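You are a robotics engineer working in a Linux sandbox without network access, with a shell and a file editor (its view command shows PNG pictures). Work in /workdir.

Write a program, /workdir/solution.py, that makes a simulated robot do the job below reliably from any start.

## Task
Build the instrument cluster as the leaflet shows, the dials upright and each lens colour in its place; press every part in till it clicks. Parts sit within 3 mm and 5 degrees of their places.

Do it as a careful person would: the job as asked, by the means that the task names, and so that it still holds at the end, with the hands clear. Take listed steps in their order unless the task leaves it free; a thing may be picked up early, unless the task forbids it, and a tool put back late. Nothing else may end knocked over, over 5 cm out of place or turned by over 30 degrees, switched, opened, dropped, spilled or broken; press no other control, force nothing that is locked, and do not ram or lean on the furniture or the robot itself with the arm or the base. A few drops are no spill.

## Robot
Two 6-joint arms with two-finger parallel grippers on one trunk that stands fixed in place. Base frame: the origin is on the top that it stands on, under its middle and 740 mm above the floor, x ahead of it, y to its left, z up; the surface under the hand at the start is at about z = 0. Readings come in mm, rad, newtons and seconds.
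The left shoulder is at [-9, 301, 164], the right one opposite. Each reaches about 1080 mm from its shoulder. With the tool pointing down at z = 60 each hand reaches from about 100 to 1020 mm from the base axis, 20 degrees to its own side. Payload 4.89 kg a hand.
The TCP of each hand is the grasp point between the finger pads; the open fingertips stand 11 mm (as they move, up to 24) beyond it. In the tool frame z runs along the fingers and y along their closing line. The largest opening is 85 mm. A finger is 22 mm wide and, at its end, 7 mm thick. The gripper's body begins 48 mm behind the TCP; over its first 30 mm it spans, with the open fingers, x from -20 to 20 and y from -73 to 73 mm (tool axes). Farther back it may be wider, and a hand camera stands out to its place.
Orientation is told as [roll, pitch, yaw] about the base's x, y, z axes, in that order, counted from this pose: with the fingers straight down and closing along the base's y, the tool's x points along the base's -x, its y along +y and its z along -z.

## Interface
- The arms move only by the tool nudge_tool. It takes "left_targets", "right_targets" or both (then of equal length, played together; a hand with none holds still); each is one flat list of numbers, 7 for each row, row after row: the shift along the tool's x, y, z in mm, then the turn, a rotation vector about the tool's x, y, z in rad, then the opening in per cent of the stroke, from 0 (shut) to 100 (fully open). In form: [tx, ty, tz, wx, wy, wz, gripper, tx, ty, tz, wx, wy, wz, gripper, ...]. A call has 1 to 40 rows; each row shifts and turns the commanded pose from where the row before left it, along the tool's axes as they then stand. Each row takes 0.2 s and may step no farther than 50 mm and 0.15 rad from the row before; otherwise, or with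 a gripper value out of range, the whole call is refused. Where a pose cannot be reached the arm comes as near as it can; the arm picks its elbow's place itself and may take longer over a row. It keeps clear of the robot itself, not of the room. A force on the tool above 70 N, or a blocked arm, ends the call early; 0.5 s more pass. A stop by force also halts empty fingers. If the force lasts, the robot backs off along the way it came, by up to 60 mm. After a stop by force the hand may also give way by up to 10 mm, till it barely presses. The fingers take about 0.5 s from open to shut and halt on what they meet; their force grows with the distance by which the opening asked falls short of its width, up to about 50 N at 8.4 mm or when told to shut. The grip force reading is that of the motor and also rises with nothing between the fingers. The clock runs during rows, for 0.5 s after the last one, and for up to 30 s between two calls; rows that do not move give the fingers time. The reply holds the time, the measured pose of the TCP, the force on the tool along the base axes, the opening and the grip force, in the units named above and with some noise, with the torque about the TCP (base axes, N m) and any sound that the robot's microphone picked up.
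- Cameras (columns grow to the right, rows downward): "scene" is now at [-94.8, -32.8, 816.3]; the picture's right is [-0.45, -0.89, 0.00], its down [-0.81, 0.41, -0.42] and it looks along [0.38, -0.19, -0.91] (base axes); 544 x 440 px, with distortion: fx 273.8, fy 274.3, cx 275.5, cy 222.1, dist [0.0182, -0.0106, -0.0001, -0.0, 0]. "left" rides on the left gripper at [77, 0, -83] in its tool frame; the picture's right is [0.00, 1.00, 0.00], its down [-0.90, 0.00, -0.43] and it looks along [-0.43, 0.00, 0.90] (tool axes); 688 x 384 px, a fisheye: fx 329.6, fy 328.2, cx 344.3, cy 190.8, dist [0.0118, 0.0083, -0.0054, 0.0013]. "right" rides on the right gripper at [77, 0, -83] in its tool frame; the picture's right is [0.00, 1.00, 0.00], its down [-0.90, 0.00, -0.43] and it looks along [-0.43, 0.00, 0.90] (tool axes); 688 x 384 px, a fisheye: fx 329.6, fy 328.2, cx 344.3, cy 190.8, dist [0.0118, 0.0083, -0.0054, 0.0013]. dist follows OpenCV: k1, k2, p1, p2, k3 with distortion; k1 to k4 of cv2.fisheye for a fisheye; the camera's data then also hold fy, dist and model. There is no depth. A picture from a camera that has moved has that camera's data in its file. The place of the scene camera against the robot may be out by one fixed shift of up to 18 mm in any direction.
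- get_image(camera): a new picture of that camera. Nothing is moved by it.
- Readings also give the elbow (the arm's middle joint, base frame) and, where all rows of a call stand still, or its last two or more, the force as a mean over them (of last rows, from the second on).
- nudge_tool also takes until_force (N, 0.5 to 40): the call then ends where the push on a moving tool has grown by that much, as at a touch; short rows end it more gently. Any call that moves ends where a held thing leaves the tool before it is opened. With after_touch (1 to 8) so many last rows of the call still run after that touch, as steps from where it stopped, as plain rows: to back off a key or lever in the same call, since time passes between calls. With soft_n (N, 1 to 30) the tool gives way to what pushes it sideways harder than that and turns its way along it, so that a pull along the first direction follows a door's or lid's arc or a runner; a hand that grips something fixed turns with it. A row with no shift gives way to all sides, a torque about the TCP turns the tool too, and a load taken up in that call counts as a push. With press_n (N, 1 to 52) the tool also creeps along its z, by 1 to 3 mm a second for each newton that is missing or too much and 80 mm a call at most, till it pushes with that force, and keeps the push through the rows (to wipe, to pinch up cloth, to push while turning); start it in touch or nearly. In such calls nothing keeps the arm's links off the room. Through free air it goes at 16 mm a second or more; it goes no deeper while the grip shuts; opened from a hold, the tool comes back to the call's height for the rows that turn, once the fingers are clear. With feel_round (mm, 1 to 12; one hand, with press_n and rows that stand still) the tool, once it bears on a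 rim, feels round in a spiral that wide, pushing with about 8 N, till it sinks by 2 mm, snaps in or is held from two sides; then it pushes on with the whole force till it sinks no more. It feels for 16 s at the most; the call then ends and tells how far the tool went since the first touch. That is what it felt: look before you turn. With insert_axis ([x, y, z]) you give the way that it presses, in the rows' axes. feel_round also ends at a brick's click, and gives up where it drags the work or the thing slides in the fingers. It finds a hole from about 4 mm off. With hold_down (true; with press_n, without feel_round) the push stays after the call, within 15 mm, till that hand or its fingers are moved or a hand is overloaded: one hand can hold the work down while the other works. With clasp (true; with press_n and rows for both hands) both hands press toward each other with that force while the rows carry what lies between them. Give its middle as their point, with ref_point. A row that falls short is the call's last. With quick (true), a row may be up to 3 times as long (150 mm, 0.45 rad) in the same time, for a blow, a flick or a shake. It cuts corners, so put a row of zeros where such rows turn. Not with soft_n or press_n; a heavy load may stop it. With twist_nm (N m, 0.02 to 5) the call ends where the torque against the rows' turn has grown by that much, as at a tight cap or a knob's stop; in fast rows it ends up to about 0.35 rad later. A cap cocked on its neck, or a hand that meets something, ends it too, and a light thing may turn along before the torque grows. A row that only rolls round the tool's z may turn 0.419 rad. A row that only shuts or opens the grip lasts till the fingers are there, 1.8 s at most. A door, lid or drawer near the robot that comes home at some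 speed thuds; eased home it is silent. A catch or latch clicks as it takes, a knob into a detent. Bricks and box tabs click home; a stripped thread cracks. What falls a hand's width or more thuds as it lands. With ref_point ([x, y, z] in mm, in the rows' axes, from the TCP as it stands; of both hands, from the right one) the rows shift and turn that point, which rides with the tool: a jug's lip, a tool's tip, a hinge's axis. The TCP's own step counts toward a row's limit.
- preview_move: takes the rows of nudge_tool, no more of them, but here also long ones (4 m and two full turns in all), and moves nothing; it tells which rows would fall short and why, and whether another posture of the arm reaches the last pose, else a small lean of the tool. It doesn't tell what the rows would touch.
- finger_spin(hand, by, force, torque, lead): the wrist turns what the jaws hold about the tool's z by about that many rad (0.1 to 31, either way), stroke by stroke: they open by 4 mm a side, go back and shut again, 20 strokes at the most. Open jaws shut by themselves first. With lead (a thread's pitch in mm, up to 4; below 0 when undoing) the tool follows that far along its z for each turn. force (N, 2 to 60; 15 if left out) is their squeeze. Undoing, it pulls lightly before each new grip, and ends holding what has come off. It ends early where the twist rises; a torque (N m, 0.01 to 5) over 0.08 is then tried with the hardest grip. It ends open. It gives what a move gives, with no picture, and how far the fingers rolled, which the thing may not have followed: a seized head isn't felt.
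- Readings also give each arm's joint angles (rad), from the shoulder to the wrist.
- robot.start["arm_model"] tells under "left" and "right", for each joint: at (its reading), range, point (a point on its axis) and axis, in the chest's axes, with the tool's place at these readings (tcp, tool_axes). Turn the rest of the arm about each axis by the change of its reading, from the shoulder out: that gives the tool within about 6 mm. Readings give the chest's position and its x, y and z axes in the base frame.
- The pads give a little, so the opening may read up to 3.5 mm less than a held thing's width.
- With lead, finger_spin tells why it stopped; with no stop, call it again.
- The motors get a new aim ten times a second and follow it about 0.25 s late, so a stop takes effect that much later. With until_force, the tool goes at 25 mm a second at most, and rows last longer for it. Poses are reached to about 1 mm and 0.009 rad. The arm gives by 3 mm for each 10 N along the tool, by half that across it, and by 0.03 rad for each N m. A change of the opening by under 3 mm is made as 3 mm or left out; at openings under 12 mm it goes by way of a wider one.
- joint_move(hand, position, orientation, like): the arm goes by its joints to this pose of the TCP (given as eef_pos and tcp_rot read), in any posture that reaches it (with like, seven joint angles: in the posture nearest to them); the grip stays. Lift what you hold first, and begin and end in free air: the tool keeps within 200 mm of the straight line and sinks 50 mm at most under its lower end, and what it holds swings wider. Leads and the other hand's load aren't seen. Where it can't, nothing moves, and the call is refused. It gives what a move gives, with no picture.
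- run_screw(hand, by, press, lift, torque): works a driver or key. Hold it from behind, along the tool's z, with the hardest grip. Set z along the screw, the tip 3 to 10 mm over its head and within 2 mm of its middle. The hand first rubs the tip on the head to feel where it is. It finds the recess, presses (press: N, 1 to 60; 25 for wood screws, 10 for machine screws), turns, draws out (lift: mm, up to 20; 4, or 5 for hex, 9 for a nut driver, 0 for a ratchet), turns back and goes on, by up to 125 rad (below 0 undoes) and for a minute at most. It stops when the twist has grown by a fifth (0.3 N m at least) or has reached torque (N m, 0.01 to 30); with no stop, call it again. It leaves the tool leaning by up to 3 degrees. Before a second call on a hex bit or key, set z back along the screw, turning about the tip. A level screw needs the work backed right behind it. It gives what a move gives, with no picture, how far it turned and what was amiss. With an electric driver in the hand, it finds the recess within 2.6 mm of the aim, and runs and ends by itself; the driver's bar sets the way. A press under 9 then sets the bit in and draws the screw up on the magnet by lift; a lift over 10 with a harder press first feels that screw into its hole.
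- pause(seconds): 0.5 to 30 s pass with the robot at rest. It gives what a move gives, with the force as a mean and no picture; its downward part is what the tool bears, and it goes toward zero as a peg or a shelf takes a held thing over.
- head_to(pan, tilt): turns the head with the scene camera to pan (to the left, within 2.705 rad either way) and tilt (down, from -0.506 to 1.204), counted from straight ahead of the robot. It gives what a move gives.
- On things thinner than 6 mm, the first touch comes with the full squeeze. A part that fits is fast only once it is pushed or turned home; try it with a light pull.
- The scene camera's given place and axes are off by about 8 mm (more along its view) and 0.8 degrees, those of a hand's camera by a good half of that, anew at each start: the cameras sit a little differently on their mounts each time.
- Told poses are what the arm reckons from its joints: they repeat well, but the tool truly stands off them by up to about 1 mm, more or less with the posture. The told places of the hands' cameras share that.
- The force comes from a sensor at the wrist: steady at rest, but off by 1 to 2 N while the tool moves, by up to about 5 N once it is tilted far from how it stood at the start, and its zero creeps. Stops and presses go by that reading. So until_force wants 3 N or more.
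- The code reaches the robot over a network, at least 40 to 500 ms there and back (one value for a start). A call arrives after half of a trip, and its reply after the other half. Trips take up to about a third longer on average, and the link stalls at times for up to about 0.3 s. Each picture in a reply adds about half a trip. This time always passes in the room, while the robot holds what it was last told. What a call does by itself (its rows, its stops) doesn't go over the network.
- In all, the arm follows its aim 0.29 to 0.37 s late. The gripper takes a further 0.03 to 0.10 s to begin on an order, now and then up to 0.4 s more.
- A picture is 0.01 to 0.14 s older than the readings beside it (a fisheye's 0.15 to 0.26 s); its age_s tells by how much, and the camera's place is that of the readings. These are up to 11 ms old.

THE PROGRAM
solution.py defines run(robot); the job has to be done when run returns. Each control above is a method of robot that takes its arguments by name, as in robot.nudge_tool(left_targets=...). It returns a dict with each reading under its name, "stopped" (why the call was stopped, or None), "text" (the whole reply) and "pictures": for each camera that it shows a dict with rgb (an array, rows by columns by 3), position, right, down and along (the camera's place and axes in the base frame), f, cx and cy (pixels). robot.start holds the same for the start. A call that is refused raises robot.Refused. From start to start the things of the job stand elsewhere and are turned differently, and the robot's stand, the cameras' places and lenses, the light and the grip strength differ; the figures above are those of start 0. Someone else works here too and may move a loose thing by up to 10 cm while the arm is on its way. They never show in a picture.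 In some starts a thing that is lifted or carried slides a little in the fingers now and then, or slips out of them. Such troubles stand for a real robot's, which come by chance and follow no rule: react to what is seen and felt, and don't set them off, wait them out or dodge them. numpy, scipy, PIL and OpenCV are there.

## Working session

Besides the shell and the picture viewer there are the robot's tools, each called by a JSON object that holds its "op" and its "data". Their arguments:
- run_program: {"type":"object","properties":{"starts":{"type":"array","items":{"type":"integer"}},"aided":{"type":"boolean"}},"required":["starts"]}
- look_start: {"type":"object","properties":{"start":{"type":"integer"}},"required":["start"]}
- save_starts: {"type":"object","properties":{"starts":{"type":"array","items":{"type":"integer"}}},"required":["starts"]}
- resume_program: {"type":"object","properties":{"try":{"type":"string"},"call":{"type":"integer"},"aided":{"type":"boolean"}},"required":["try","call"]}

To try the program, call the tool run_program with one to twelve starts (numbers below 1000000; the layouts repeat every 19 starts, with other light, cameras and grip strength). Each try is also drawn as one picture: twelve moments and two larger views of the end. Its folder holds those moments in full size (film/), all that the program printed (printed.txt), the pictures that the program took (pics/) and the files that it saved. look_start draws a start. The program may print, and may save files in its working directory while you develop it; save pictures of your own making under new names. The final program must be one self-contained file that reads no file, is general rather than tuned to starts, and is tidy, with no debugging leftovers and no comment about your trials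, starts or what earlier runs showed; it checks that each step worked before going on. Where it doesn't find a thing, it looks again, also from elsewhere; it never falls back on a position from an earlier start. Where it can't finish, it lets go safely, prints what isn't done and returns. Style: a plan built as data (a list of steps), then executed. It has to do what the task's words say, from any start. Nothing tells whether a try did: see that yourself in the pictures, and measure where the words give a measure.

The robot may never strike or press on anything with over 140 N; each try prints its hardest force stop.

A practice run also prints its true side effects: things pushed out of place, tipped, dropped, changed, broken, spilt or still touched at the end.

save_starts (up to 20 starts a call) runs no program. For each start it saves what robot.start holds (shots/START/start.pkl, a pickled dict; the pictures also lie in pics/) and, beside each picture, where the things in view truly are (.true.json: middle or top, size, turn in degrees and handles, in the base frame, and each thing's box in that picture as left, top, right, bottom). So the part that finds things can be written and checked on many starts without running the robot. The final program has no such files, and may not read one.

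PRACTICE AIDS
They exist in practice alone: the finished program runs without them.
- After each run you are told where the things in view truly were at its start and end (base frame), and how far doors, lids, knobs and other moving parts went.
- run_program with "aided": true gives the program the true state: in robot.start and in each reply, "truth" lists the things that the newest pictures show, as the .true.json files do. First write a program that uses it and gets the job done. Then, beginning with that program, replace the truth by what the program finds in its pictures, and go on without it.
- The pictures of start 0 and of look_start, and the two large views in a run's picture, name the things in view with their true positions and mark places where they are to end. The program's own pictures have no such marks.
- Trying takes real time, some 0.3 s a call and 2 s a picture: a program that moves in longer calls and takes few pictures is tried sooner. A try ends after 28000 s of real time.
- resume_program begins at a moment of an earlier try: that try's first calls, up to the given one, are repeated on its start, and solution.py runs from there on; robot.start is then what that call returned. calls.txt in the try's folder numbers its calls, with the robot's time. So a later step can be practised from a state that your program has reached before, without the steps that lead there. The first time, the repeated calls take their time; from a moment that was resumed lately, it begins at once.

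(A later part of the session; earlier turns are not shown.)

{"op": "run_program", "data": {"starts": [48,49,50,51,52,53,54,55,56], "aided": true}}

```text
start 48: the program ran to its end; ended at 97 s after 74 calls; force stops 0; side effects: none; picture: runs/019_start48/film.png
truly, at the start (base frame, mm): warning bulb middle [223.0, -116.0, 6.0], turned 9.0 degrees; warning bulb middle [167.0, -381.0, 6.0], turned -146.0 degrees; warning bulb middle [137.0, -262.0, 6.0], turned -123.0 degrees; warning bulb middle [338.0, -433.0, 6.0], turned 74.0 degrees; warning bulb middle [454.0, -268.0, 6.0], turned -67.0 degrees; speedometer middle [75.0, -157.0, 13.0], turned -16.0 degrees; fuel gauge middle [407.0, 26.0, 13.0], turned 37.0 degrees; cluster cover middle [217.0, -497.0, 20.0], turned -7.0 degrees; large bezel middle [405.0, -76.0, 7.0], turned -32.0 degrees; small bezel middle [462.0, -182.0, 7.0], turned 20.0 degrees; orange lens middle [439.0, -322.0, 8.0], turned -83.0 degrees; green lens middle [157.0, -335.0, 8.0], turned 144.0 degrees; blue lens middle [390.0, -449.0, 8.0], turned 49.0 degrees; red lens middle [382.0, -511.0, 8.0], turned 33.0 degrees; orange lens middle [261.0, -347.0, 8.0], turned -31.0 degrees; clutch spring middle [285.0, -741.0, 12.0], turned -90.0 degrees
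truly, at the end (base frame, mm): warning bulb middle [223.0, -116.0, 6.0], turned 9.0 degrees; warning bulb middle [167.0, -381.0, 6.0], turned -146.0 degrees; warning bulb middle [137.0, -262.0, 6.0], turned -123.0 degrees; warning bulb middle [338.0, -433.0, 6.0], turned 74.0 degrees; warning bulb middle [454.0, -268.0, 6.0], turned -67.0 degrees; speedometer middle [75.0, -157.0, 13.0], turned -16.0 degrees; fuel gauge middle [407.0, 26.0, 13.0], turned 37.0 degrees; cluster cover middle [217.0, -497.0, 20.0], turned -7.0 degrees; large bezel middle [405.0, -76.0, 7.0], turned -32.0 degrees; small bezel middle [462.0, -182.0, 7.0], turned 20.0 degrees; orange lens middle [439.0, -322.0, 8.0], turned -83.0 degrees; green lens middle [157.0, -335.0, 8.0], turned 144.0 degrees; blue lens middle [390.0, -449.0, 8.0], turned 49.0 degrees; red lens middle [382.0, -511.0, 8.0], turned 33.0 degrees; orange lens middle [261.0, -347.0, 8.0], turned -31.0 degrees; leaflet middle [613.0, -224.0, 133.0], turned -88.0 degrees
18 [ 338.6 -254.9    0.7]

start 49: the program ran to its end; ended at 92 s after 74 calls; force stops 0; side effects: none; picture: runs/019_start49/film.png
truly, at the start (base frame, mm): warning bulb middle [471.0, -220.0, 6.0], turned -57.0 degrees; warning bulb middle [292.0, 40.0, 6.0], turned 74.0 degrees; warning bulb middle [194.0, -18.0, 6.0], turned 161.0 degrees; warning bulb middle [136.0, 7.0, 6.0], turned -112.0 degrees; warning bulb middle [487.0, -329.0, 6.0], turned -162.0 degrees; speedometer middle [121.0, -102.0, 13.0], turned 123.0 degrees; fuel gauge middle [431.0, -44.0, 13.0], turned -157.0 degrees; cluster cover middle [281.0, -453.0, 20.0], turned 172.0 degrees; large bezel middle [264.0, -66.0, 7.0], turned -70.0 degrees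; small bezel middle [418.0, -154.0, 7.0], turned -31.0 degrees; orange lens middle [294.0, -130.0, 8.0], turned 91.0 degrees; green lens middle [441.0, -321.0, 8.0], turned -67.0 degrees; blue lens middle [262.0, -193.0, 8.0], turned 179.0 degrees; red lens middle [271.0, -310.0, 8.0], turned -90.0 degrees; orange lens middle [410.0, -447.0, 8.0], turned -55.0 degrees; leaflet middle [622.0, -305.0, 133.0], turned -89.0 degrees
truly, at the end (base frame, mm): warning bulb middle [471.0, -220.0, 6.0], turned -57.0 degrees; warning bulb middle [292.0, 40.0, 6.0], turned 74.0 degrees; warning bulb middle [194.0, -18.0, 6.0], turned 161.0 degrees; warning bulb middle [136.0, 7.0, 6.0], turned -112.0 degrees; warning bulb middle [487.0, -329.0, 6.0], turned -162.0 degrees; speedometer middle [121.0, -102.0, 13.0], turned 123.0 degrees; fuel gauge middle [431.0, -44.0, 13.0], turned -157.0 degrees; cluster cover middle [281.0, -453.0, 20.0], turned 172.0 degrees; large bezel middle [264.0, -66.0, 7.0], turned -70.0 degrees; small bezel middle [418.0, -154.0, 7.0], turned -31.0 degrees; orange lens middle [294.0, -130.0, 8.0], turned 91.0 degrees; green lens middle [441.0, -321.0, 8.0], turned -67.0 degrees; blue lens middle [262.0, -193.0, 8.0], turned 179.0 degrees; red lens middle [271.0, -310.0, 8.0], turned -90.0 degrees; orange lens middle [410.0, -447.0, 8.0], turned -55.0 degrees; leaflet middle [622.0, -305.0, 133.0], turned -89.0 degrees
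18 [ 338.  -254.     0.8]

start 50: the program ran to its end; ended at 78 s after 74 calls; force stops 0; side effects: none; picture: runs/019_start50/film.png
truly, at the start (base frame, mm): warning bulb middle [419.0, -279.0, 6.0], turned 51.0 degrees; warning bulb middle [367.0, -298.0, 6.0], turned 165.0 degrees; warning bulb middle [310.0, -22.0, 6.0], turned -65.0 degrees; warning bulb middle [206.0, -249.0, 6.0], turned -153.0 degrees; warning bulb middle [429.0, -94.0, 6.0], turned 19.0 degrees; speedometer middle [106.0, 25.0, 13.0], turned 146.0 degrees; fuel gauge middle [67.0, -290.0, 13.0], turned -77.0 degrees; cluster cover middle [223.0, -415.0, 20.0], turned -92.0 degrees; large bezel middle [243.0, -47.0, 7.0], turned -73.0 degrees; small bezel middle [376.0, 108.0, 7.0], turned 109.0 degrees; orange lens middle [418.0, -51.0, 8.0], turned -120.0 degrees; green lens middle [365.0, -198.0, 8.0], turned -30.0 degrees; blue lens middle [341.0, -372.0, 8.0], turned -98.0 degrees; red lens middle [235.0, -303.0, 8.0], turned -91.0 degrees; orange lens middle [379.0, -415.0, 8.0], turned -42.0 degrees; leaflet middle [580.0, -223.0, 133.0], turned -89.0 degrees
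truly, at the end (base frame, mm): warning bulb middle [419.0, -279.0, 6.0], turned 51.0 degrees; warning bulb middle [367.0, -298.0, 6.0], turned 165.0 degrees; warning bulb middle [310.0, -22.0, 6.0], turned -65.0 degrees; warning bulb middle [206.0, -249.0, 6.0], turned -153.0 degrees; warning bulb middle [429.0, -94.0, 6.0], turned 19.0 degrees; speedometer middle [106.0, 25.0, 13.0], turned 146.0 degrees; fuel gauge middle [67.0, -290.0, 13.0], turned -77.0 degrees; cluster cover middle [223.0, -415.0, 20.0], turned -92.0 degrees; large bezel middle [243.0, -47.0, 7.0], turned -73.0 degrees; small bezel middle [376.0, 108.0, 7.0], turned 109.0 degrees; orange lens middle [418.0, -51.0, 8.0], turned -120.0 degrees; green lens middle [365.0, -198.0, 8.0], turned -30.0 degrees; blue lens middle [341.0, -372.0, 8.0], turned -98.0 degrees; red lens middle [235.0, -303.0, 8.0], turned -91.0 degrees; orange lens middle [379.0, -415.0, 8.0], turned -42.0 degrees; leaflet middle [580.0, -223.0, 133.0], turned -89.0 degrees
18 [ 287.9 -204.6    0.6]

start 51: the program ran to its end; ended at 95 s after 74 calls; force stops 0; side effects: none; picture: runs/019_start51/film.png
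truly, at the start (base frame, mm): warning bulb middle [158.0, -248.0, 6.0], turned 8.0 degrees; warning bulb middle [403.0, -330.0, 6.0], turned 174.0 degrees; warning bulb middle [460.0, -362.0, 6.0], turned 39.0 degrees; warning bulb middle [174.0, -388.0, 6.0], turned 174.0 degrees; warning bulb middle [252.0, -516.0, 6.0], turned 109.0 degrees; speedometer middle [338.0, -58.0, 13.0], turned -179.0 degrees; fuel gauge middle [227.0, -69.0, 13.0], turned 25.0 degrees; cluster cover middle [337.0, -470.0, 20.0], turned -87.0 degrees; large bezel middle [433.0, -127.0, 7.0], turned 111.0 degrees; small bezel middle [470.0, 23.0, 7.0], turned 119.0 degrees; orange lens middle [62.0, -251.0, 8.0], turned 86.0 degrees; green lens middle [103.0, -318.0, 8.0], turned 137.0 degrees; blue lens middle [452.0, -299.0, 8.0], turned 103.0 degrees; red lens middle [434.0, -245.0, 8.0], turned 75.0 degrees; orange lens middle [439.0, -413.0, 8.0], turned -31.0 degrees; clutch spring middle [285.0, -741.0, 12.0], turned -90.0 degrees
truly, at the end (base frame, mm): warning bulb middle [158.0, -248.0, 6.0], turned 8.0 degrees; warning bulb middle [403.0, -330.0, 6.0], turned 174.0 degrees; warning bulb middle [460.0, -362.0, 6.0], turned 39.0 degrees; warning bulb middle [174.0, -388.0, 6.0], turned 174.0 degrees; warning bulb middle [252.0, -516.0, 6.0], turned 109.0 degrees; speedometer middle [338.0, -58.0, 13.0], turned -179.0 degrees; fuel gauge middle [227.0, -69.0, 13.0], turned 25.0 degrees; cluster cover middle [337.0, -470.0, 20.0], turned -87.0 degrees; large bezel middle [433.0, -127.0, 7.0], turned 111.0 degrees; small bezel middle [470.0, 23.0, 7.0], turned 119.0 degrees; orange lens middle [62.0, -251.0, 8.0], turned 86.0 degrees; green lens middle [103.0, -318.0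, 8.0], turned 137.0 degrees; blue lens middle [452.0, -299.0, 8.0], turned 103.0 degrees; red lens middle [434.0, -245.0, 8.0], turned 75.0 degrees; orange lens middle [439.0, -413.0, 8.0], turned -31.0 degrees; leaflet middle [612.0, -236.0, 133.0], turned -89.0 degrees
18 [ 338.1 -255.1    1.1]

start 52: the program ran to its end; ended at 98 s after 74 calls; force stops 0; side effects: none; picture: runs/019_start52/film.png
truly, at the start (base frame, mm): warning bulb middle [338.0, -291.0, 6.0], turned 86.0 degrees; warning bulb middle [20.0, -297.0, 6.0], turned 7.0 degrees; warning bulb middle [254.0, 85.0, 6.0], turned -130.0 degrees; warning bulb middle [415.0, -272.0, 6.0], turned -161.0 degrees; warning bulb middle [403.0, -329.0, 6.0], turned -47.0 degrees; speedometer middle [148.0, -5.0, 13.0], turned 151.0 degrees; fuel gauge middle [386.0, -92.0, 13.0], turned -26.0 degrees; cluster cover middle [232.0, -393.0, 20.0], turned -113.0 degrees; large bezel middle [89.0, -257.0, 7.0], turned -106.0 degrees; small bezel middle [50.0, 86.0, 7.0], turned 93.0 degrees; orange lens middle [349.0, -358.0, 8.0], turned -42.0 degrees; green lens middle [434.0, -232.0, 8.0], turned 106.0 degrees; blue lens middle [371.0, -201.0, 8.0], turned 137.0 degrees; red lens middle [408.0, -418.0, 8.0], turned -20.0 degrees; orange lens middle [438.0, -483.0, 8.0], turned 120.0 degrees; leaflet middle [568.0, -220.0, 133.0], turned -91.0 degrees
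truly, at the end (base frame, mm): warning bulb middle [338.0, -291.0, 6.0], turned 86.0 degrees; warning bulb middle [20.0, -297.0, 6.0], turned 7.0 degrees; warning bulb middle [254.0, 85.0, 6.0], turned -130.0 degrees; warning bulb middle [415.0, -272.0, 6.0], turned -161.0 degrees; warning bulb middle [403.0, -329.0, 6.0], turned -47.0 degrees; speedometer middle [148.0, -5.0, 13.0], turned 151.0 degrees; fuel gauge middle [386.0, -92.0, 13.0], turned -26.0 degrees; cluster cover middle [232.0, -393.0, 20.0], turned -113.0 degrees; large bezel middle [89.0, -257.0, 7.0], turned -106.0 degrees; small bezel middle [50.0, 86.0, 7.0], turned 93.0 degrees; orange lens middle [349.0, -358.0, 8.0], turned -42.0 degrees; green lens middle [434.0, -232.0, 8.0], turned 106.0 degrees; blue lens middle [371.0, -201.0, 8.0], turned 137.0 degrees; red lens middle [408.0, -418.0, 8.0], turned -20.0 degrees; orange lens middle [438.0, -483.0, 8.0], turned 120.0 degrees; leaflet middle [568.0, -220.0, 133.0], turned -91.0 degrees
18 [ 287.9 -204.7    1. ]

start 53: the program ran to its end; ended at 100 s after 74 calls; force stops 0; side effects: none; picture: runs/019_start53/film.png
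truly, at the start (base frame, mm): warning bulb middle [276.0, 25.0, 6.0], turned 151.0 degrees; warning bulb middle [246.0, -165.0, 6.0], turned -135.0 degrees; warning bulb middle [271.0, -323.0, 6.0], turned 146.0 degrees; warning bulb middle [94.0, -166.0, 6.0], turned 93.0 degrees; warning bulb middle [386.0, -379.0, 6.0], turned 78.0 degrees; speedometer middle [268.0, -48.0, 13.0], turned -168.0 degrees; fuel gauge middle [71.0, -97.0, 13.0], turned -84.0 degrees; cluster cover middle [254.0, -467.0, 20.0], turned -6.0 degrees; large bezel middle [386.0, -102.0, 7.0], turned -1.0 degrees; small bezel middle [399.0, -9.0, 7.0], turned 150.0 degrees; orange lens middle [169.0, -122.0, 8.0], turned 50.0 degrees; green lens middle [140.0, -295.0, 8.0], turned -8.0 degrees; blue lens middle [180.0, -232.0, 8.0], turned 67.0 degrees; red lens middle [453.0, -384.0, 8.0], turned -158.0 degrees; orange lens middle [436.0, -163.0, 8.0], turned 127.0 degrees; friction plate middle [408.0, -635.0, 12.0], turned -90.0 degrees
truly, at the end (base frame, mm): warning bulb middle [276.0, 25.0, 6.0], turned 151.0 degrees; warning bulb middle [246.0, -165.0, 6.0], turned -135.0 degrees; warning bulb middle [271.0, -323.0, 6.0], turned 146.0 degrees; warning bulb middle [94.0, -166.0, 6.0], turned 93.0 degrees; warning bulb middle [386.0, -379.0, 6.0], turned 78.0 degrees; speedometer middle [268.0, -48.0, 13.0], turned -168.0 degrees; fuel gauge middle [71.0, -97.0, 13.0], turned -84.0 degrees; cluster cover middle [254.0, -467.0, 20.0], turned -6.0 degrees; large bezel middle [386.0, -102.0, 7.0], turned -1.0 degrees; small bezel middle [399.0, -9.0, 7.0], turned 150.0 degrees; orange lens middle [169.0, -122.0, 8.0], turned 50.0 degrees; green lens middle [140.0, -295.0,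 8.0], turned -8.0 degrees; blue lens middle [180.0, -232.0, 8.0], turned 67.0 degrees; red lens middle [453.0, -384.0, 8.0], turned -158.0 degrees; orange lens middle [436.0, -163.0, 8.0], turned 127.0 degrees; leaflet middle [618.0, -289.0, 133.0], turned -92.0 degrees
18 [ 338.  -254.6    0.8]

start 54: the program ran to its end; ended at 87 s after 74 calls; force stops 0; side effects: none; picture: runs/019_start54/film.png
truly, at the start (base frame, mm): warning bulb middle [413.0, -350.0, 6.0], turned -143.0 degrees; warning bulb middle [458.0, -346.0, 6.0], turned 162.0 degrees; warning bulb middle [517.0, -506.0, 6.0], turned 152.0 degrees; warning bulb middle [271.0, -127.0, 6.0], turned 96.0 degrees; speedometer middle [198.0, -108.0, 13.0], turned 121.0 degrees; fuel gauge middle [321.0, -76.0, 13.0], turned 1.0 degrees; cluster cover middle [267.0, -466.0, 20.0], turned -93.0 degrees; large bezel middle [457.0, -182.0, 7.0], turned -170.0 degrees; small bezel middle [285.0, 13.0, 7.0], turned -24.0 degrees; orange lens middle [442.0, -399.0, 8.0], turned -74.0 degrees; green lens middle [260.0, -310.0, 8.0], turned -52.0 degrees; blue lens middle [473.0, -247.0, 8.0], turned 35.0 degrees; red lens middle [403.0, -468.0, 8.0], turned -59.0 degrees; orange lens middle [133.0, -290.0, 8.0], turned -104.0 degrees; clutch spring middle [285.0, -741.0, 12.0], turned -90.0 degrees; clutch spring middle [337.0, -741.0, 12.0], turned -90.0 degrees
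truly, at the end (base frame, mm): warning bulb middle [413.0, -350.0, 6.0], turned -143.0 degrees; warning bulb middle [458.0, -346.0, 6.0], turned 162.0 degrees; warning bulb middle [517.0, -506.0, 6.0], turned 152.0 degrees; warning bulb middle [80.0, -115.0, 6.0], turned 49.0 degrees; warning bulb middle [271.0, -127.0, 6.0], turned 96.0 degrees; speedometer middle [198.0, -108.0, 13.0], turned 121.0 degrees; fuel gauge middle [321.0, -76.0, 13.0], turned 1.0 degrees; cluster cover middle [267.0, -466.0, 20.0], turned -93.0 degrees; large bezel middle [457.0, -182.0, 7.0], turned -170.0 degrees; small bezel middle [285.0, 13.0, 7.0], turned -24.0 degrees; orange lens middle [442.0, -399.0, 8.0], turned -74.0 degrees; green lens middle [260.0, -310.0, 8.0], turned -52.0 degrees; blue lens middle [473.0, -247.0, 8.0], turned 35.0 degrees; red lens middle [403.0, -468.0, 8.0], turned -59.0 degrees; orange lens middle [133.0, -290.0, 8.0], turned -104.0 degrees; leaflet middle [623.0, -254.0, 133.0], turned -91.0 degrees
18 [ 337.9 -254.8    0.5]

start 55: the program ran to its end; ended at 93 s after 74 calls; force stops 0; side effects: none; picture: runs/019_start55/film.png
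truly, at the start (base frame, mm): warning bulb middle [276.0, -70.0, 6.0], turned -12.0 degrees; warning bulb middle [139.0, -161.0, 6.0], turned -117.0 degrees; warning bulb middle [307.0, 27.0, 6.0], turned -145.0 degrees; warning bulb middle [493.0, -475.0, 6.0], turned -42.0 degrees; warning bulb middle [122.0, -205.0, 6.0], turned -71.0 degrees; speedometer middle [433.0, 83.0, 13.0], turned 41.0 degrees; fuel gauge middle [226.0, 6.0, 13.0], turned 168.0 degrees; cluster cover middle [280.0, -425.0, 20.0], turned -90.0 degrees; large bezel middle [250.0, 99.0, 7.0], turned 179.0 degrees; small bezel middle [48.0, -104.0, 7.0], turned 166.0 degrees; orange lens middle [475.0, -351.0, 8.0], turned -34.0 degrees; green lens middle [427.0, -237.0, 8.0], turned -107.0 degrees; blue lens middle [372.0, -362.0, 8.0], turned -11.0 degrees; red lens middle [77.0, -288.0, 8.0], turned -164.0 degrees; orange lens middle [463.0, -173.0, 8.0], turned 47.0 degrees; leaflet middle [616.0, -207.0, 133.0], turned -92.0 degrees
truly, at the end (base frame, mm): warning bulb middle [276.0, -70.0, 6.0], turned -12.0 degrees; warning bulb middle [139.0, -161.0, 6.0], turned -117.0 degrees; warning bulb middle [307.0, 27.0, 6.0], turned -145.0 degrees; warning bulb middle [493.0, -475.0, 6.0], turned -42.0 degrees; warning bulb middle [122.0, -205.0, 6.0], turned -71.0 degrees; speedometer middle [433.0, 83.0, 13.0], turned 41.0 degrees; fuel gauge middle [226.0, 6.0, 13.0], turned 168.0 degrees; cluster cover middle [280.0, -425.0, 20.0], turned -90.0 degrees; large bezel middle [250.0, 99.0, 7.0], turned 179.0 degrees; small bezel middle [48.0, -104.0, 7.0], turned 166.0 degrees; orange lens middle [475.0, -351.0, 8.0], turned -34.0 degrees; green lens middle [427.0, -237.0, 8.0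], turned -107.0 degrees; blue lens middle [372.0, -362.0, 8.0], turned -11.0 degrees; red lens middle [77.0, -288.0, 8.0], turned -164.0 degrees; orange lens middle [463.0, -173.0, 8.0], turned 47.0 degrees; leaflet middle [616.0, -207.0, 133.0], turned -92.0 degrees
18 [ 337.9 -205.1    0.8]

start 56: the program ran to its end; ended at 82 s after 74 calls; force stops 0; side effects: none; picture: runs/019_start56/film.png
truly, at the start (base frame, mm): warning bulb middle [392.0, -17.0, 6.0], turned 147.0 degrees; warning bulb middle [373.0, -407.0, 6.0], turned -28.0 degrees; warning bulb middle [412.0, -284.0, 6.0], turned 7.0 degrees; warning bulb middle [168.0, -22.0, 6.0], turned 71.0 degrees; warning bulb middle [416.0, -375.0, 6.0], turned 143.0 degrees; speedometer middle [279.0, -55.0, 13.0], turned -135.0 degrees; fuel gauge middle [152.0, -171.0, 13.0], turned 14.0 degrees; cluster cover middle [248.0, -465.0, 20.0], turned -85.0 degrees; large bezel middle [165.0, -316.0, 7.0], turned 94.0 degrees; small bezel middle [431.0, -106.0, 7.0], turned -17.0 degrees; orange lens middle [454.0, -489.0, 8.0], turned -156.0 degrees; green lens middle [434.0, -220.0, 8.0], turned 157.0 degrees; blue lens middle [112.0, -250.0, 8.0], turned 88.0 degrees; red lens middle [484.0, -381.0, 8.0], turned -130.0 degrees; orange lens middle [463.0, -286.0, 8.0], turned -5.0 degrees; footrest nut middle [313.0, 85.0, 7.0], turned -90.0 degrees
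truly, at the end (base frame, mm): warning bulb middle [392.0, -17.0, 6.0], turned 147.0 degrees; warning bulb middle [373.0, -407.0, 6.0], turned -28.0 degrees; warning bulb middle [412.0, -284.0, 6.0], turned 7.0 degrees; warning bulb middle [168.0, -22.0, 6.0], turned 71.0 degrees; warning bulb middle [416.0, -375.0, 6.0], turned 143.0 degrees; speedometer middle [279.0, -55.0, 13.0], turned -135.0 degrees; fuel gauge middle [152.0, -171.0, 13.0], turned 14.0 degrees; cluster cover middle [248.0, -465.0, 20.0], turned -85.0 degrees; large bezel middle [165.0, -316.0, 7.0], turned 94.0 degrees; small bezel middle [431.0, -106.0, 7.0], turned -17.0 degrees; orange lens middle [454.0, -489.0, 8.0], turned -156.0 degrees; green lens middle [434.0, -220.0, 8.0], turned 157.0 degrees; blue lens middle [112.0, -250.0, 8.0], turned 88.0 degrees; red lens middle [484.0, -381.0, 8.0], turned -130.0 degrees; orange lens middle [463.0, -286.0, 8.0], turned -5.0 degrees; leaflet middle [626.0, -323.0, 133.0], turned -91.0 degrees
18 [ 337.9 -254.9    0.7]
```

```bash
cd /workdir && wc -l src/*.py && cat dev/build.sh
```

```text
   82 src/a_geometry.py
  191 src/b_arm.py
  101 src/c_view.py
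  246 src/d_parts.py
  151 src/e_find.py
   84 src/f_bench.py
  126 src/g_plan.py
  187 src/h_work.py
 1168 total
#!/bin/bash
cd /workdir
cat src/*.py > dev/prog.py
if [ -n "$1" ]; then cat dev/prog.py "$@" > solution.py; else cp dev/prog.py solution.py; fi
python3 -m py_compile solution.py && wc -l solution.py
```

```bash
cd /workdir && cat src/a_geometry.py src/b_arm.py src/c_view.py
```

```text
"""Build the instrument cluster with the right arm, guided by its hand camera and its wrist force."""
import functools
import itertools
from dataclasses import dataclass, field

import cv2
import numpy as np
from scipy import ndimage
from scipy.optimize import least_squares
from scipy.spatial.distance import cdist
from scipy.spatial.transform import Rotation

# ---------------------------------------------------------------------------------------------
# Poses: 4 x 4 matrices in the base frame, in mm and rad
# ---------------------------------------------------------------------------------------------

UP = np.array([0.0, 0.0, 1.0])
FINGERS_DOWN = np.diag([-1.0, 1.0, -1.0])


class Trouble(Exception):
    """Something did not go as it should; the message says what."""


def wrap(angle):
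    return (angle + np.pi) % (2 * np.pi) - np.pi


def heading(angle):
    return np.array([np.cos(angle), np.sin(angle), 0.0])


def about_z(angle):
    c, s = np.cos(angle), np.sin(angle)
    return np.array([[c, -s, 0.0], [s, c, 0.0], [0.0, 0.0, 1.0]])


def about_y(angle):
    c, s = np.cos(angle), np.sin(angle)
    return np.array([[c, 0.0, s], [0.0, 1.0, 0.0], [-s, 0.0, c]])


def attitude(yaw, lean=0.0):
    """Tool axes with the closing line level and the wrist leaning toward the heading yaw."""
    return about_z(yaw) @ about_y(lean) @ FINGERS_DOWN


def pose(place, axes=np.eye(3)):
    result = np.eye(4)
    result[:3, :3], result[:3, 3] = axes, place
    return result


def inverse(frame):
    return pose(-frame[:3, :3].T @ frame[:3, 3], frame[:3, :3].T)


def carry(frame, points):
    """Points given in a frame, told in that frame's parent."""
    return np.asarray(points, float) @ frame[:3, :3].T + frame[:3, 3]


def shifted(frame, by):
    return pose(frame[:3, 3] + by, frame[:3, :3])


def turn_between(first, second):
    """Rotation vector from one pose to another, in the axes of the first."""
    return Rotation.from_matrix(first[:3, :3].T @ second[:3, :3]).as_rotvec()


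def turned(frame, rotation_vector):
    return pose(frame[:3, 3], frame[:3, :3] @ Rotation.from_rotvec(rotation_vector).as_matrix())


def between(first, second, step, turn):
    """Poses along the straight way, without the first, at most step and turn apart."""
    shift, rotation = second[:3, 3] - first[:3, 3], turn_between(first, second)
    count = int(max(1, np.ceil(np.linalg.norm(shift) / step), np.ceil(np.linalg.norm(rotation) / turn)))
    return [shifted(turned(first, rotation * k / count), shift * k / count) for k in range(1, count + 1)]


# ---------------------------------------------------------------------------------------------
# The arm
# ---------------------------------------------------------------------------------------------

STROKE, PAD_WIDTH, SPIN_LIMIT = 85.0, 22.0, 2.92
UPPER_ARM, FOREARM, SIDE_OFFSET, WRIST_LINK, WRIST_TO_TCP = 425.0, 392.0, 134.0, 100.0, 242.0


def fingertip(opening):
    """How far the fingertips stand beyond the TCP."""
    return float(np.interp(opening, [12, 25, 42, 59, 72, 85], [24.1, 23.9, 22.3, 19.3, 15.7, 11.0]))


def balls(start, end, radius, spacing=20.0):
    """A capsule as rows of (x, y, z, radius)."""
    count = int(np.linalg.norm(np.subtract(end, start)) / spacing) + 2
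    return np.column_stack([np.linspace(start, end, count), np.full(count, radius)])


@functools.lru_cache
def gripper_shape(opening):
    """Balls that fill the gripper and its camera, in the tool frame."""
    tip, half = fingertip(opening), opening / 2
    shape = [balls([0, 0, -95], [0, 0, -130], 42), balls([45, -14, -92], [45, 14, -92], 16),
             balls([82, -14, -100], [82, 14, -100], 18)]
    for side in (-1, 1):
        for x in (-10, -5, 0, 5, 10):
            shape.append(balls([x, side * (half + 1), tip - 1], [x, side * (half + 6), tip - 1], 1, 3))
        for x in (-7.5, -2.5, 2.5, 7.5):
            shape.append(balls([x, side * (half + 3.5), tip - 3.5], [x, side * (half + 3.5), tip - 38], 3.5, 5))
            shape.append(balls([x, side * (half + 3.5), tip - 3.5], [x, side * (half + 11), tip - 38], 3.5, 5))
        for x in (-9, 9):
            elbow = [x, side * (48 + 0.35 * half), -60]
            shape.append(balls([x / 2, side * (half + 12), tip - 42], elbow, 9, 10))
            shape.append(balls([x, side * (half + 8), tip - 48], [x, 0, -64], 11, 12))
            shape.append(balls(elbow, [x, side * 25, -78], 11, 12))
    return np.vstack(shape)


def placed(frame, shape):
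    return np.column_stack([carry(frame, shape[:, :3]), shape[:, 3]])


def gap(first, second):
    """The least room between two sets of balls."""
    return (cdist(first[:, :3], second[:, :3]) - first[:, 3:] - second[:, 3]).min()


HEAD_POST = np.vstack([balls([0, 0, -10], [0, 0, 20], 54), balls([0, 0, 20], [0, 0, 90], 38),
                       balls([0, 0, 100], [-40, 0, 800], 26)]
                      + [balls([-40, y, 102], [64, y, 102], 15, 12) for y in (-18, 0, 18)])


class Linkage:
    """The right arm's links. A posture is (pan, reach of the wrist, TCP height, pitch, roll, spin)."""

    def __init__(self, start):
        first_joint = start["arm_model"]["right"]["point"][0]
        self.shoulder = np.array(start["chest position"]) + np.array(first_joint) @ np.array(start["chest axes"])

    def posture(self, tool):
        along = tool[:3, 2]
        wrist = tool[:3, 3] - WRIST_TO_TCP * along - self.shoulder
        reach = np.sqrt(max(wrist[0] ** 2 + wrist[1] ** 2 - SIDE_OFFSET ** 2, 0.0))
        pan = np.arctan2(wrist[1], wrist[0]) - np.arctan2(SIDE_OFFSET, reach)
        ahead, aside = heading(pan), heading(pan + np.pi / 2)
        pitch = np.arctan2(along @ ahead, -along[2])
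        link = ahead * np.cos(pitch) + UP * np.sin(pitch)
        spin = np.arctan2(link @ tool[:3, 1], -link @ tool[:3, 0])
        return np.array([pan, reach, tool[2, 3], pitch, np.arcsin(along @ aside), spin])

    def tool(self, posture):
        pan, reach, height, pitch, roll, spin = posture
        ahead, aside = heading(pan), heading(pan + np.pi / 2)
        link = ahead * np.cos(pitch) + UP * np.sin(pitch)
        along = (ahead * np.sin(pitch) - UP * np.cos(pitch)) * np.cos(roll) + aside * np.sin(roll)
        across = np.cross(link, along)
        axes = np.column_stack([across * np.sin(spin) - link * np.cos(spin),
                                across * np.cos(spin) + link * np.sin(spin), along])
        place = self.shoulder + reach * ahead + SIDE_OFFSET * aside + WRIST_TO_TCP * along
        return pose([place[0], place[1], height], axes)

    def joints(self, tool):
        """Elbow, end of the forearm and the wrist's two bends, and the direction of the shoulder's axis."""
        pan, _, _, pitch, _, _ = self.posture(tool)
        ahead, aside = heading(pan), heading(pan + np.pi / 2)
        wrist = tool[:3, 3] - WRIST_TO_TCP * tool[:3, 2]
        middle = wrist - WRIST_LINK * (ahead * np.cos(pitch) + UP * np.sin(pitch))
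        out, rise = (middle - self.shoulder) @ ahead, middle[2] - self.shoulder[2]
        span = max(np.hypot(out, rise), 50.0)
        bend = np.arccos(min(1.0, (UPPER_ARM ** 2 + span ** 2 - FOREARM ** 2) / (2 * UPPER_ARM * span)))
        lift = np.arctan2(rise, out) + bend
        elbow = self.shoulder + UPPER_ARM * (ahead * np.cos(lift) + UP * np.sin(lift))
        return elbow, middle - SIDE_OFFSET * aside, middle, wrist, aside

    def links(self, tool):
        """Balls for base and upper arm, and balls for forearm and wrist, at this pose of the tool."""
        elbow, first, middle, wrist, aside = self.joints(tool)
        foot = self.shoulder * [1, 1, 0]
        inner = [balls(foot, foot + 10 * UP, 76), balls(foot, self.shoulder + 20 * UP, 62),
                 balls(self.shoulder, self.shoulder + 158 * aside, 62),
                 balls(self.shoulder + 138 * aside, elbow + 138 * aside, 52)]
        outer = [balls(first, elbow, 50, 30), balls(first - 8 * aside, middle, 50), balls(middle, wrist, 50),
                 balls(wrist - 20 * tool[:3, 2], wrist + 100 * tool[:3, 2], 46)]
        return np.vstack(inner), np.vstack(outer)

    def room(self, tool, shape):
        """The room that arm and hand leave to the robot itself; below 0 where the arm cannot stand so."""
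        _, first, _, wrist, _ = self.joints(tool)
        first_out, wrist_out = (np.linalg.norm(joint - np.minimum(self.shoulder, [np.inf, np.inf, joint[2]]))
                                for joint in (first, wrist))
        limits = min(3 * (first_out - 149), 3 * (wrist_out - 201), 200 * (SPIN_LIMIT - abs(self.posture(tool)[5])))
        if limits < 0:
            return limits
        (inner, outer), hand = self.links(tool), placed(tool, shape)
        return min(limits, gap(inner, hand), 2 * gap(HEAD_POST, np.vstack([outer, hand])) - 8)

    def swing(self, first, second):
        """Poses of a swing round the arm's own base, on which no joint winds up."""
        a, b = self.posture(first), self.posture(second)
        count = int(np.ceil(np.max(np.abs(b - a) / [0.09, 35, 35, 0.1, 0.1, 0.12]))) or 1
        return [self.tool(a + (b - a) * k / count) for k in range(1, count)] + [second]


class Hand:
    """One arm with its gripper. Rows count from the commanded pose, so that is tracked as aim."""

    def __init__(self, robot, side):
        self.robot, self.side = robot, side
        self.read(robot.start)
        self.aim, self.opening = self.pose, min(self.width, STROKE)

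    def read(self, reply):
        axes = Rotation.from_euler("xyz", reply[self.side + "_tcp_rot"]).as_matrix() @ FINGERS_DOWN
        self.pose = pose(reply[self.side + "_eef_pos"], axes)
        self.force = np.array(reply[self.side + "_wrist_force"], float)
        self.width = reply[self.side + "_grip_width"]
        self.stopped, self.text = reply["stopped"], reply["text"]

    def rows(self, poses):
        rows = []
        for last, here in zip([self.aim] + poses, poses):
            shift = last[:3, :3].T @ (here[:3, 3] - last[:3, 3])
            rows += [*shift, *turn_between(last, here), 100 * self.opening / STROKE]
        return {self.side + "_targets": [float(value) for value in rows]}

    def move(self, *goals, opening=None, step=45.0, rest=0, **options):
        """Go through the goals on straight ways; tell whether that ran to its end."""
        if opening is not None:
            self.opening = float(np.clip(opening, 0, STROKE))
        poses = [self.aim]
        for goal in goals:
            poses += between(poses[-1], goal, step, 0.14)
        poses = poses[1:] + [poses[-1]] * rest
        for first in range(0, len(poses), 40):
            part = poses[first:first + 40]
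            self.read(self.robot.nudge_tool(**self.rows(part), **options))
            self.track(part[-1], lost=bool(self.stopped) or "press_n" in options)
            if self.stopped:
                return False
        return True

    def settle(self, goal, point):
        """Work off the arm's play until the point, given in the tool frame, stands where the goal puts it."""
        for _ in range(6):
            turn = turn_between(self.pose, goal)
            miss = carry(goal, point) - carry(self.pose, point)
            if np.hypot(*miss[:2]) < 0.4 and np.linalg.norm(turn) < 0.012:
                return
            self.move(shifted(turned(self.aim, 0.6 * turn), 0.7 * miss), rest=1)

    def track(self, aim, lost):
        """Keep the believed aim within the arm's play of the measured pose, less what it gives."""
        along = self.pose[:3, 2]
        load = self.force if np.linalg.norm(self.force) > 4 else np.zeros(3)
        free = shifted(self.pose, -0.15 * (load + along * (along @ load)))
        shift, rotation = aim[:3, 3] - free[:3, 3], turn_between(free, aim)
        play = 0.0 if lost else 1.0
        self.aim = shifted(turned(free, np.clip(rotation, -0.012 * play, 0.012 * play)),
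                           np.clip(shift, -1.2 * play, 1.2 * play))

    def can_go(self, goals):
        """Ask the robot whether the arm gets through the goals without meeting itself."""
        keep = np.unique(np.linspace(0, len(goals) - 1, 40).round().astype(int))
        try:
            reply = self.robot.preview_move(**self.rows([goals[k] for k in keep]))
        except self.robot.Refused:
            return False
        return "every row is in reach" in reply["text"]


# ---------------------------------------------------------------------------------------------
# Pictures of the hand camera
# ---------------------------------------------------------------------------------------------

@dataclass
class Camera:
    """What all pictures share: the mount (a shift and a turn in the camera's axes) and the bench's tint."""
    mount: np.ndarray = None
    tints: list = field(default_factory=list)


class View:
    """A fisheye picture as three channels, all zero on the bench: lighter, cooler and greener."""

    def __init__(self, picture, tool, camera, robot_shape):
        self.focal = np.array([picture["f"], picture["fy"]])
        self.centre = np.array([picture["cx"], picture["cy"]])
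        self.lens = np.r_[np.asarray(picture["dist"])[::-1], 1.0]
        axes = np.column_stack([picture["right"], picture["down"], picture["along"]])
        self.told = pose(tool[:3, 3], Rotation.from_matrix(axes).as_matrix())
        self.camera = camera
        if camera.mount is None:
            camera.mount = np.r_[carry(inverse(self.told), picture["position"]), 0, 0, 0]
        rgb = cv2.GaussianBlur(np.asarray(picture["rgb"], np.float32), (0, 0), 0.6) + 6
        red, green, blue = np.moveaxis(np.log(rgb), -1, 0)
        self.channels = np.dstack([np.log(rgb.mean(-1)), blue - red, green - (red + blue) / 2])
        self.clear = self.unhidden(robot_shape)
        self.channels -= self.bench_colour().astype(np.float32)

    def bench_colour(self):
        """The bench is the commonest colour round the parts; its tint is pooled over the first pictures."""
        colours, clear = self.flatten(Grid((0, -550), (480, 100), 5.0), 0.0)
        colours = colours[clear]
        if len(self.camera.tints) < 7:
            self.camera.tints.append(np.median(colours[:, 1:], 0))
        tint = np.median(self.camera.tints, 0)
        alike = np.linalg.norm(colours[:, 1:] - tint, axis=1) < 0.12
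        return np.r_[np.median(colours[alike, 0] if alike.sum() > 50 else self.channels[..., 0]), tint]

    @property
    def frame(self):
        return self.told @ turned(pose(self.camera.mount[:3]), self.camera.mount[3:])

    @property
    def place(self):
        return carry(self.told, self.camera.mount[:3])

    def project(self, points):
        local = carry(inverse(self.frame), points)
        aside = np.hypot(local[..., 0], local[..., 1]) + 1e-9
        angle = np.arctan2(aside, local[..., 2])
        return local[..., :2] * (angle * np.polyval(self.lens, angle ** 2) / aside)[..., None] * self.focal + self.centre

    def unhidden(self, robot_shape):
        """Mask of the pixels that show neither the robot nor the lens's black corners."""
        rows, columns = self.channels.shape[:2]
        pixels = np.stack(np.meshgrid(np.arange(1.5, columns, 4), np.arange(1.5, rows, 4)), -1)
        plane = (pixels - self.centre) / self.focal
        bent = np.linalg.norm(plane, axis=-1, keepdims=True)
        angle = bent / np.polyval(self.lens, bent ** 2)
        rays = np.concatenate([plane * np.sin(angle) / bent, np.cos(angle)], -1)
        centres = carry(inverse(self.frame), robot_shape[:, :3])
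        distance = np.linalg.norm(centres, axis=1)
        seen = distance > robot_shape[:, 3] + 25
        limit = np.sqrt(distance[seen] ** 2 - (robot_shape[seen, 3] + 2.5) ** 2)
        clear = (rays @ centres[seen].T < limit).all(-1) & (angle[..., 0] < 1.0)
        return cv2.resize(clear.astype(np.uint8), (columns, rows), interpolation=cv2.INTER_NEAREST)

    def sample(self, pixels):
        """Colours at the pixels, and whether each shows the room."""
        pixels = pixels.astype(np.float32)
        return (cv2.remap(self.channels, pixels, None, cv2.INTER_LINEAR, borderMode=cv2.BORDER_REPLICATE),
                cv2.remap(self.clear, pixels, None, cv2.INTER_NEAREST) > 0)

    def flatten(self, grid, height):
        """The picture as seen from straight above, true for what lies at this height."""
        return self.sample(self.project(grid.points(height)))


@dataclass
class Grid:
    """A raster on the bench: rows run along x, columns along y."""
    low: tuple
    high: tuple
    cell: float

    @classmethod
    def around(cls, place, half, cell):
        return cls((place[0] - half, place[1] - half), (place[0] + half, place[1] + half), cell)

    def points(self, height=0.0):
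        x, y = np.meshgrid(*(np.arange(a, b + 1e-6, self.cell) for a, b in zip(self.low, self.high)), indexing="ij")
        return np.stack([x, y, np.full_like(x, height, float)], -1)

    def place(self, index):
        return np.array(self.low) + np.asarray(index) * self.cell

    def index(self, places):
        return np.rint((np.asarray(places)[..., :2] - self.low) / self.cell).astype(int)
```

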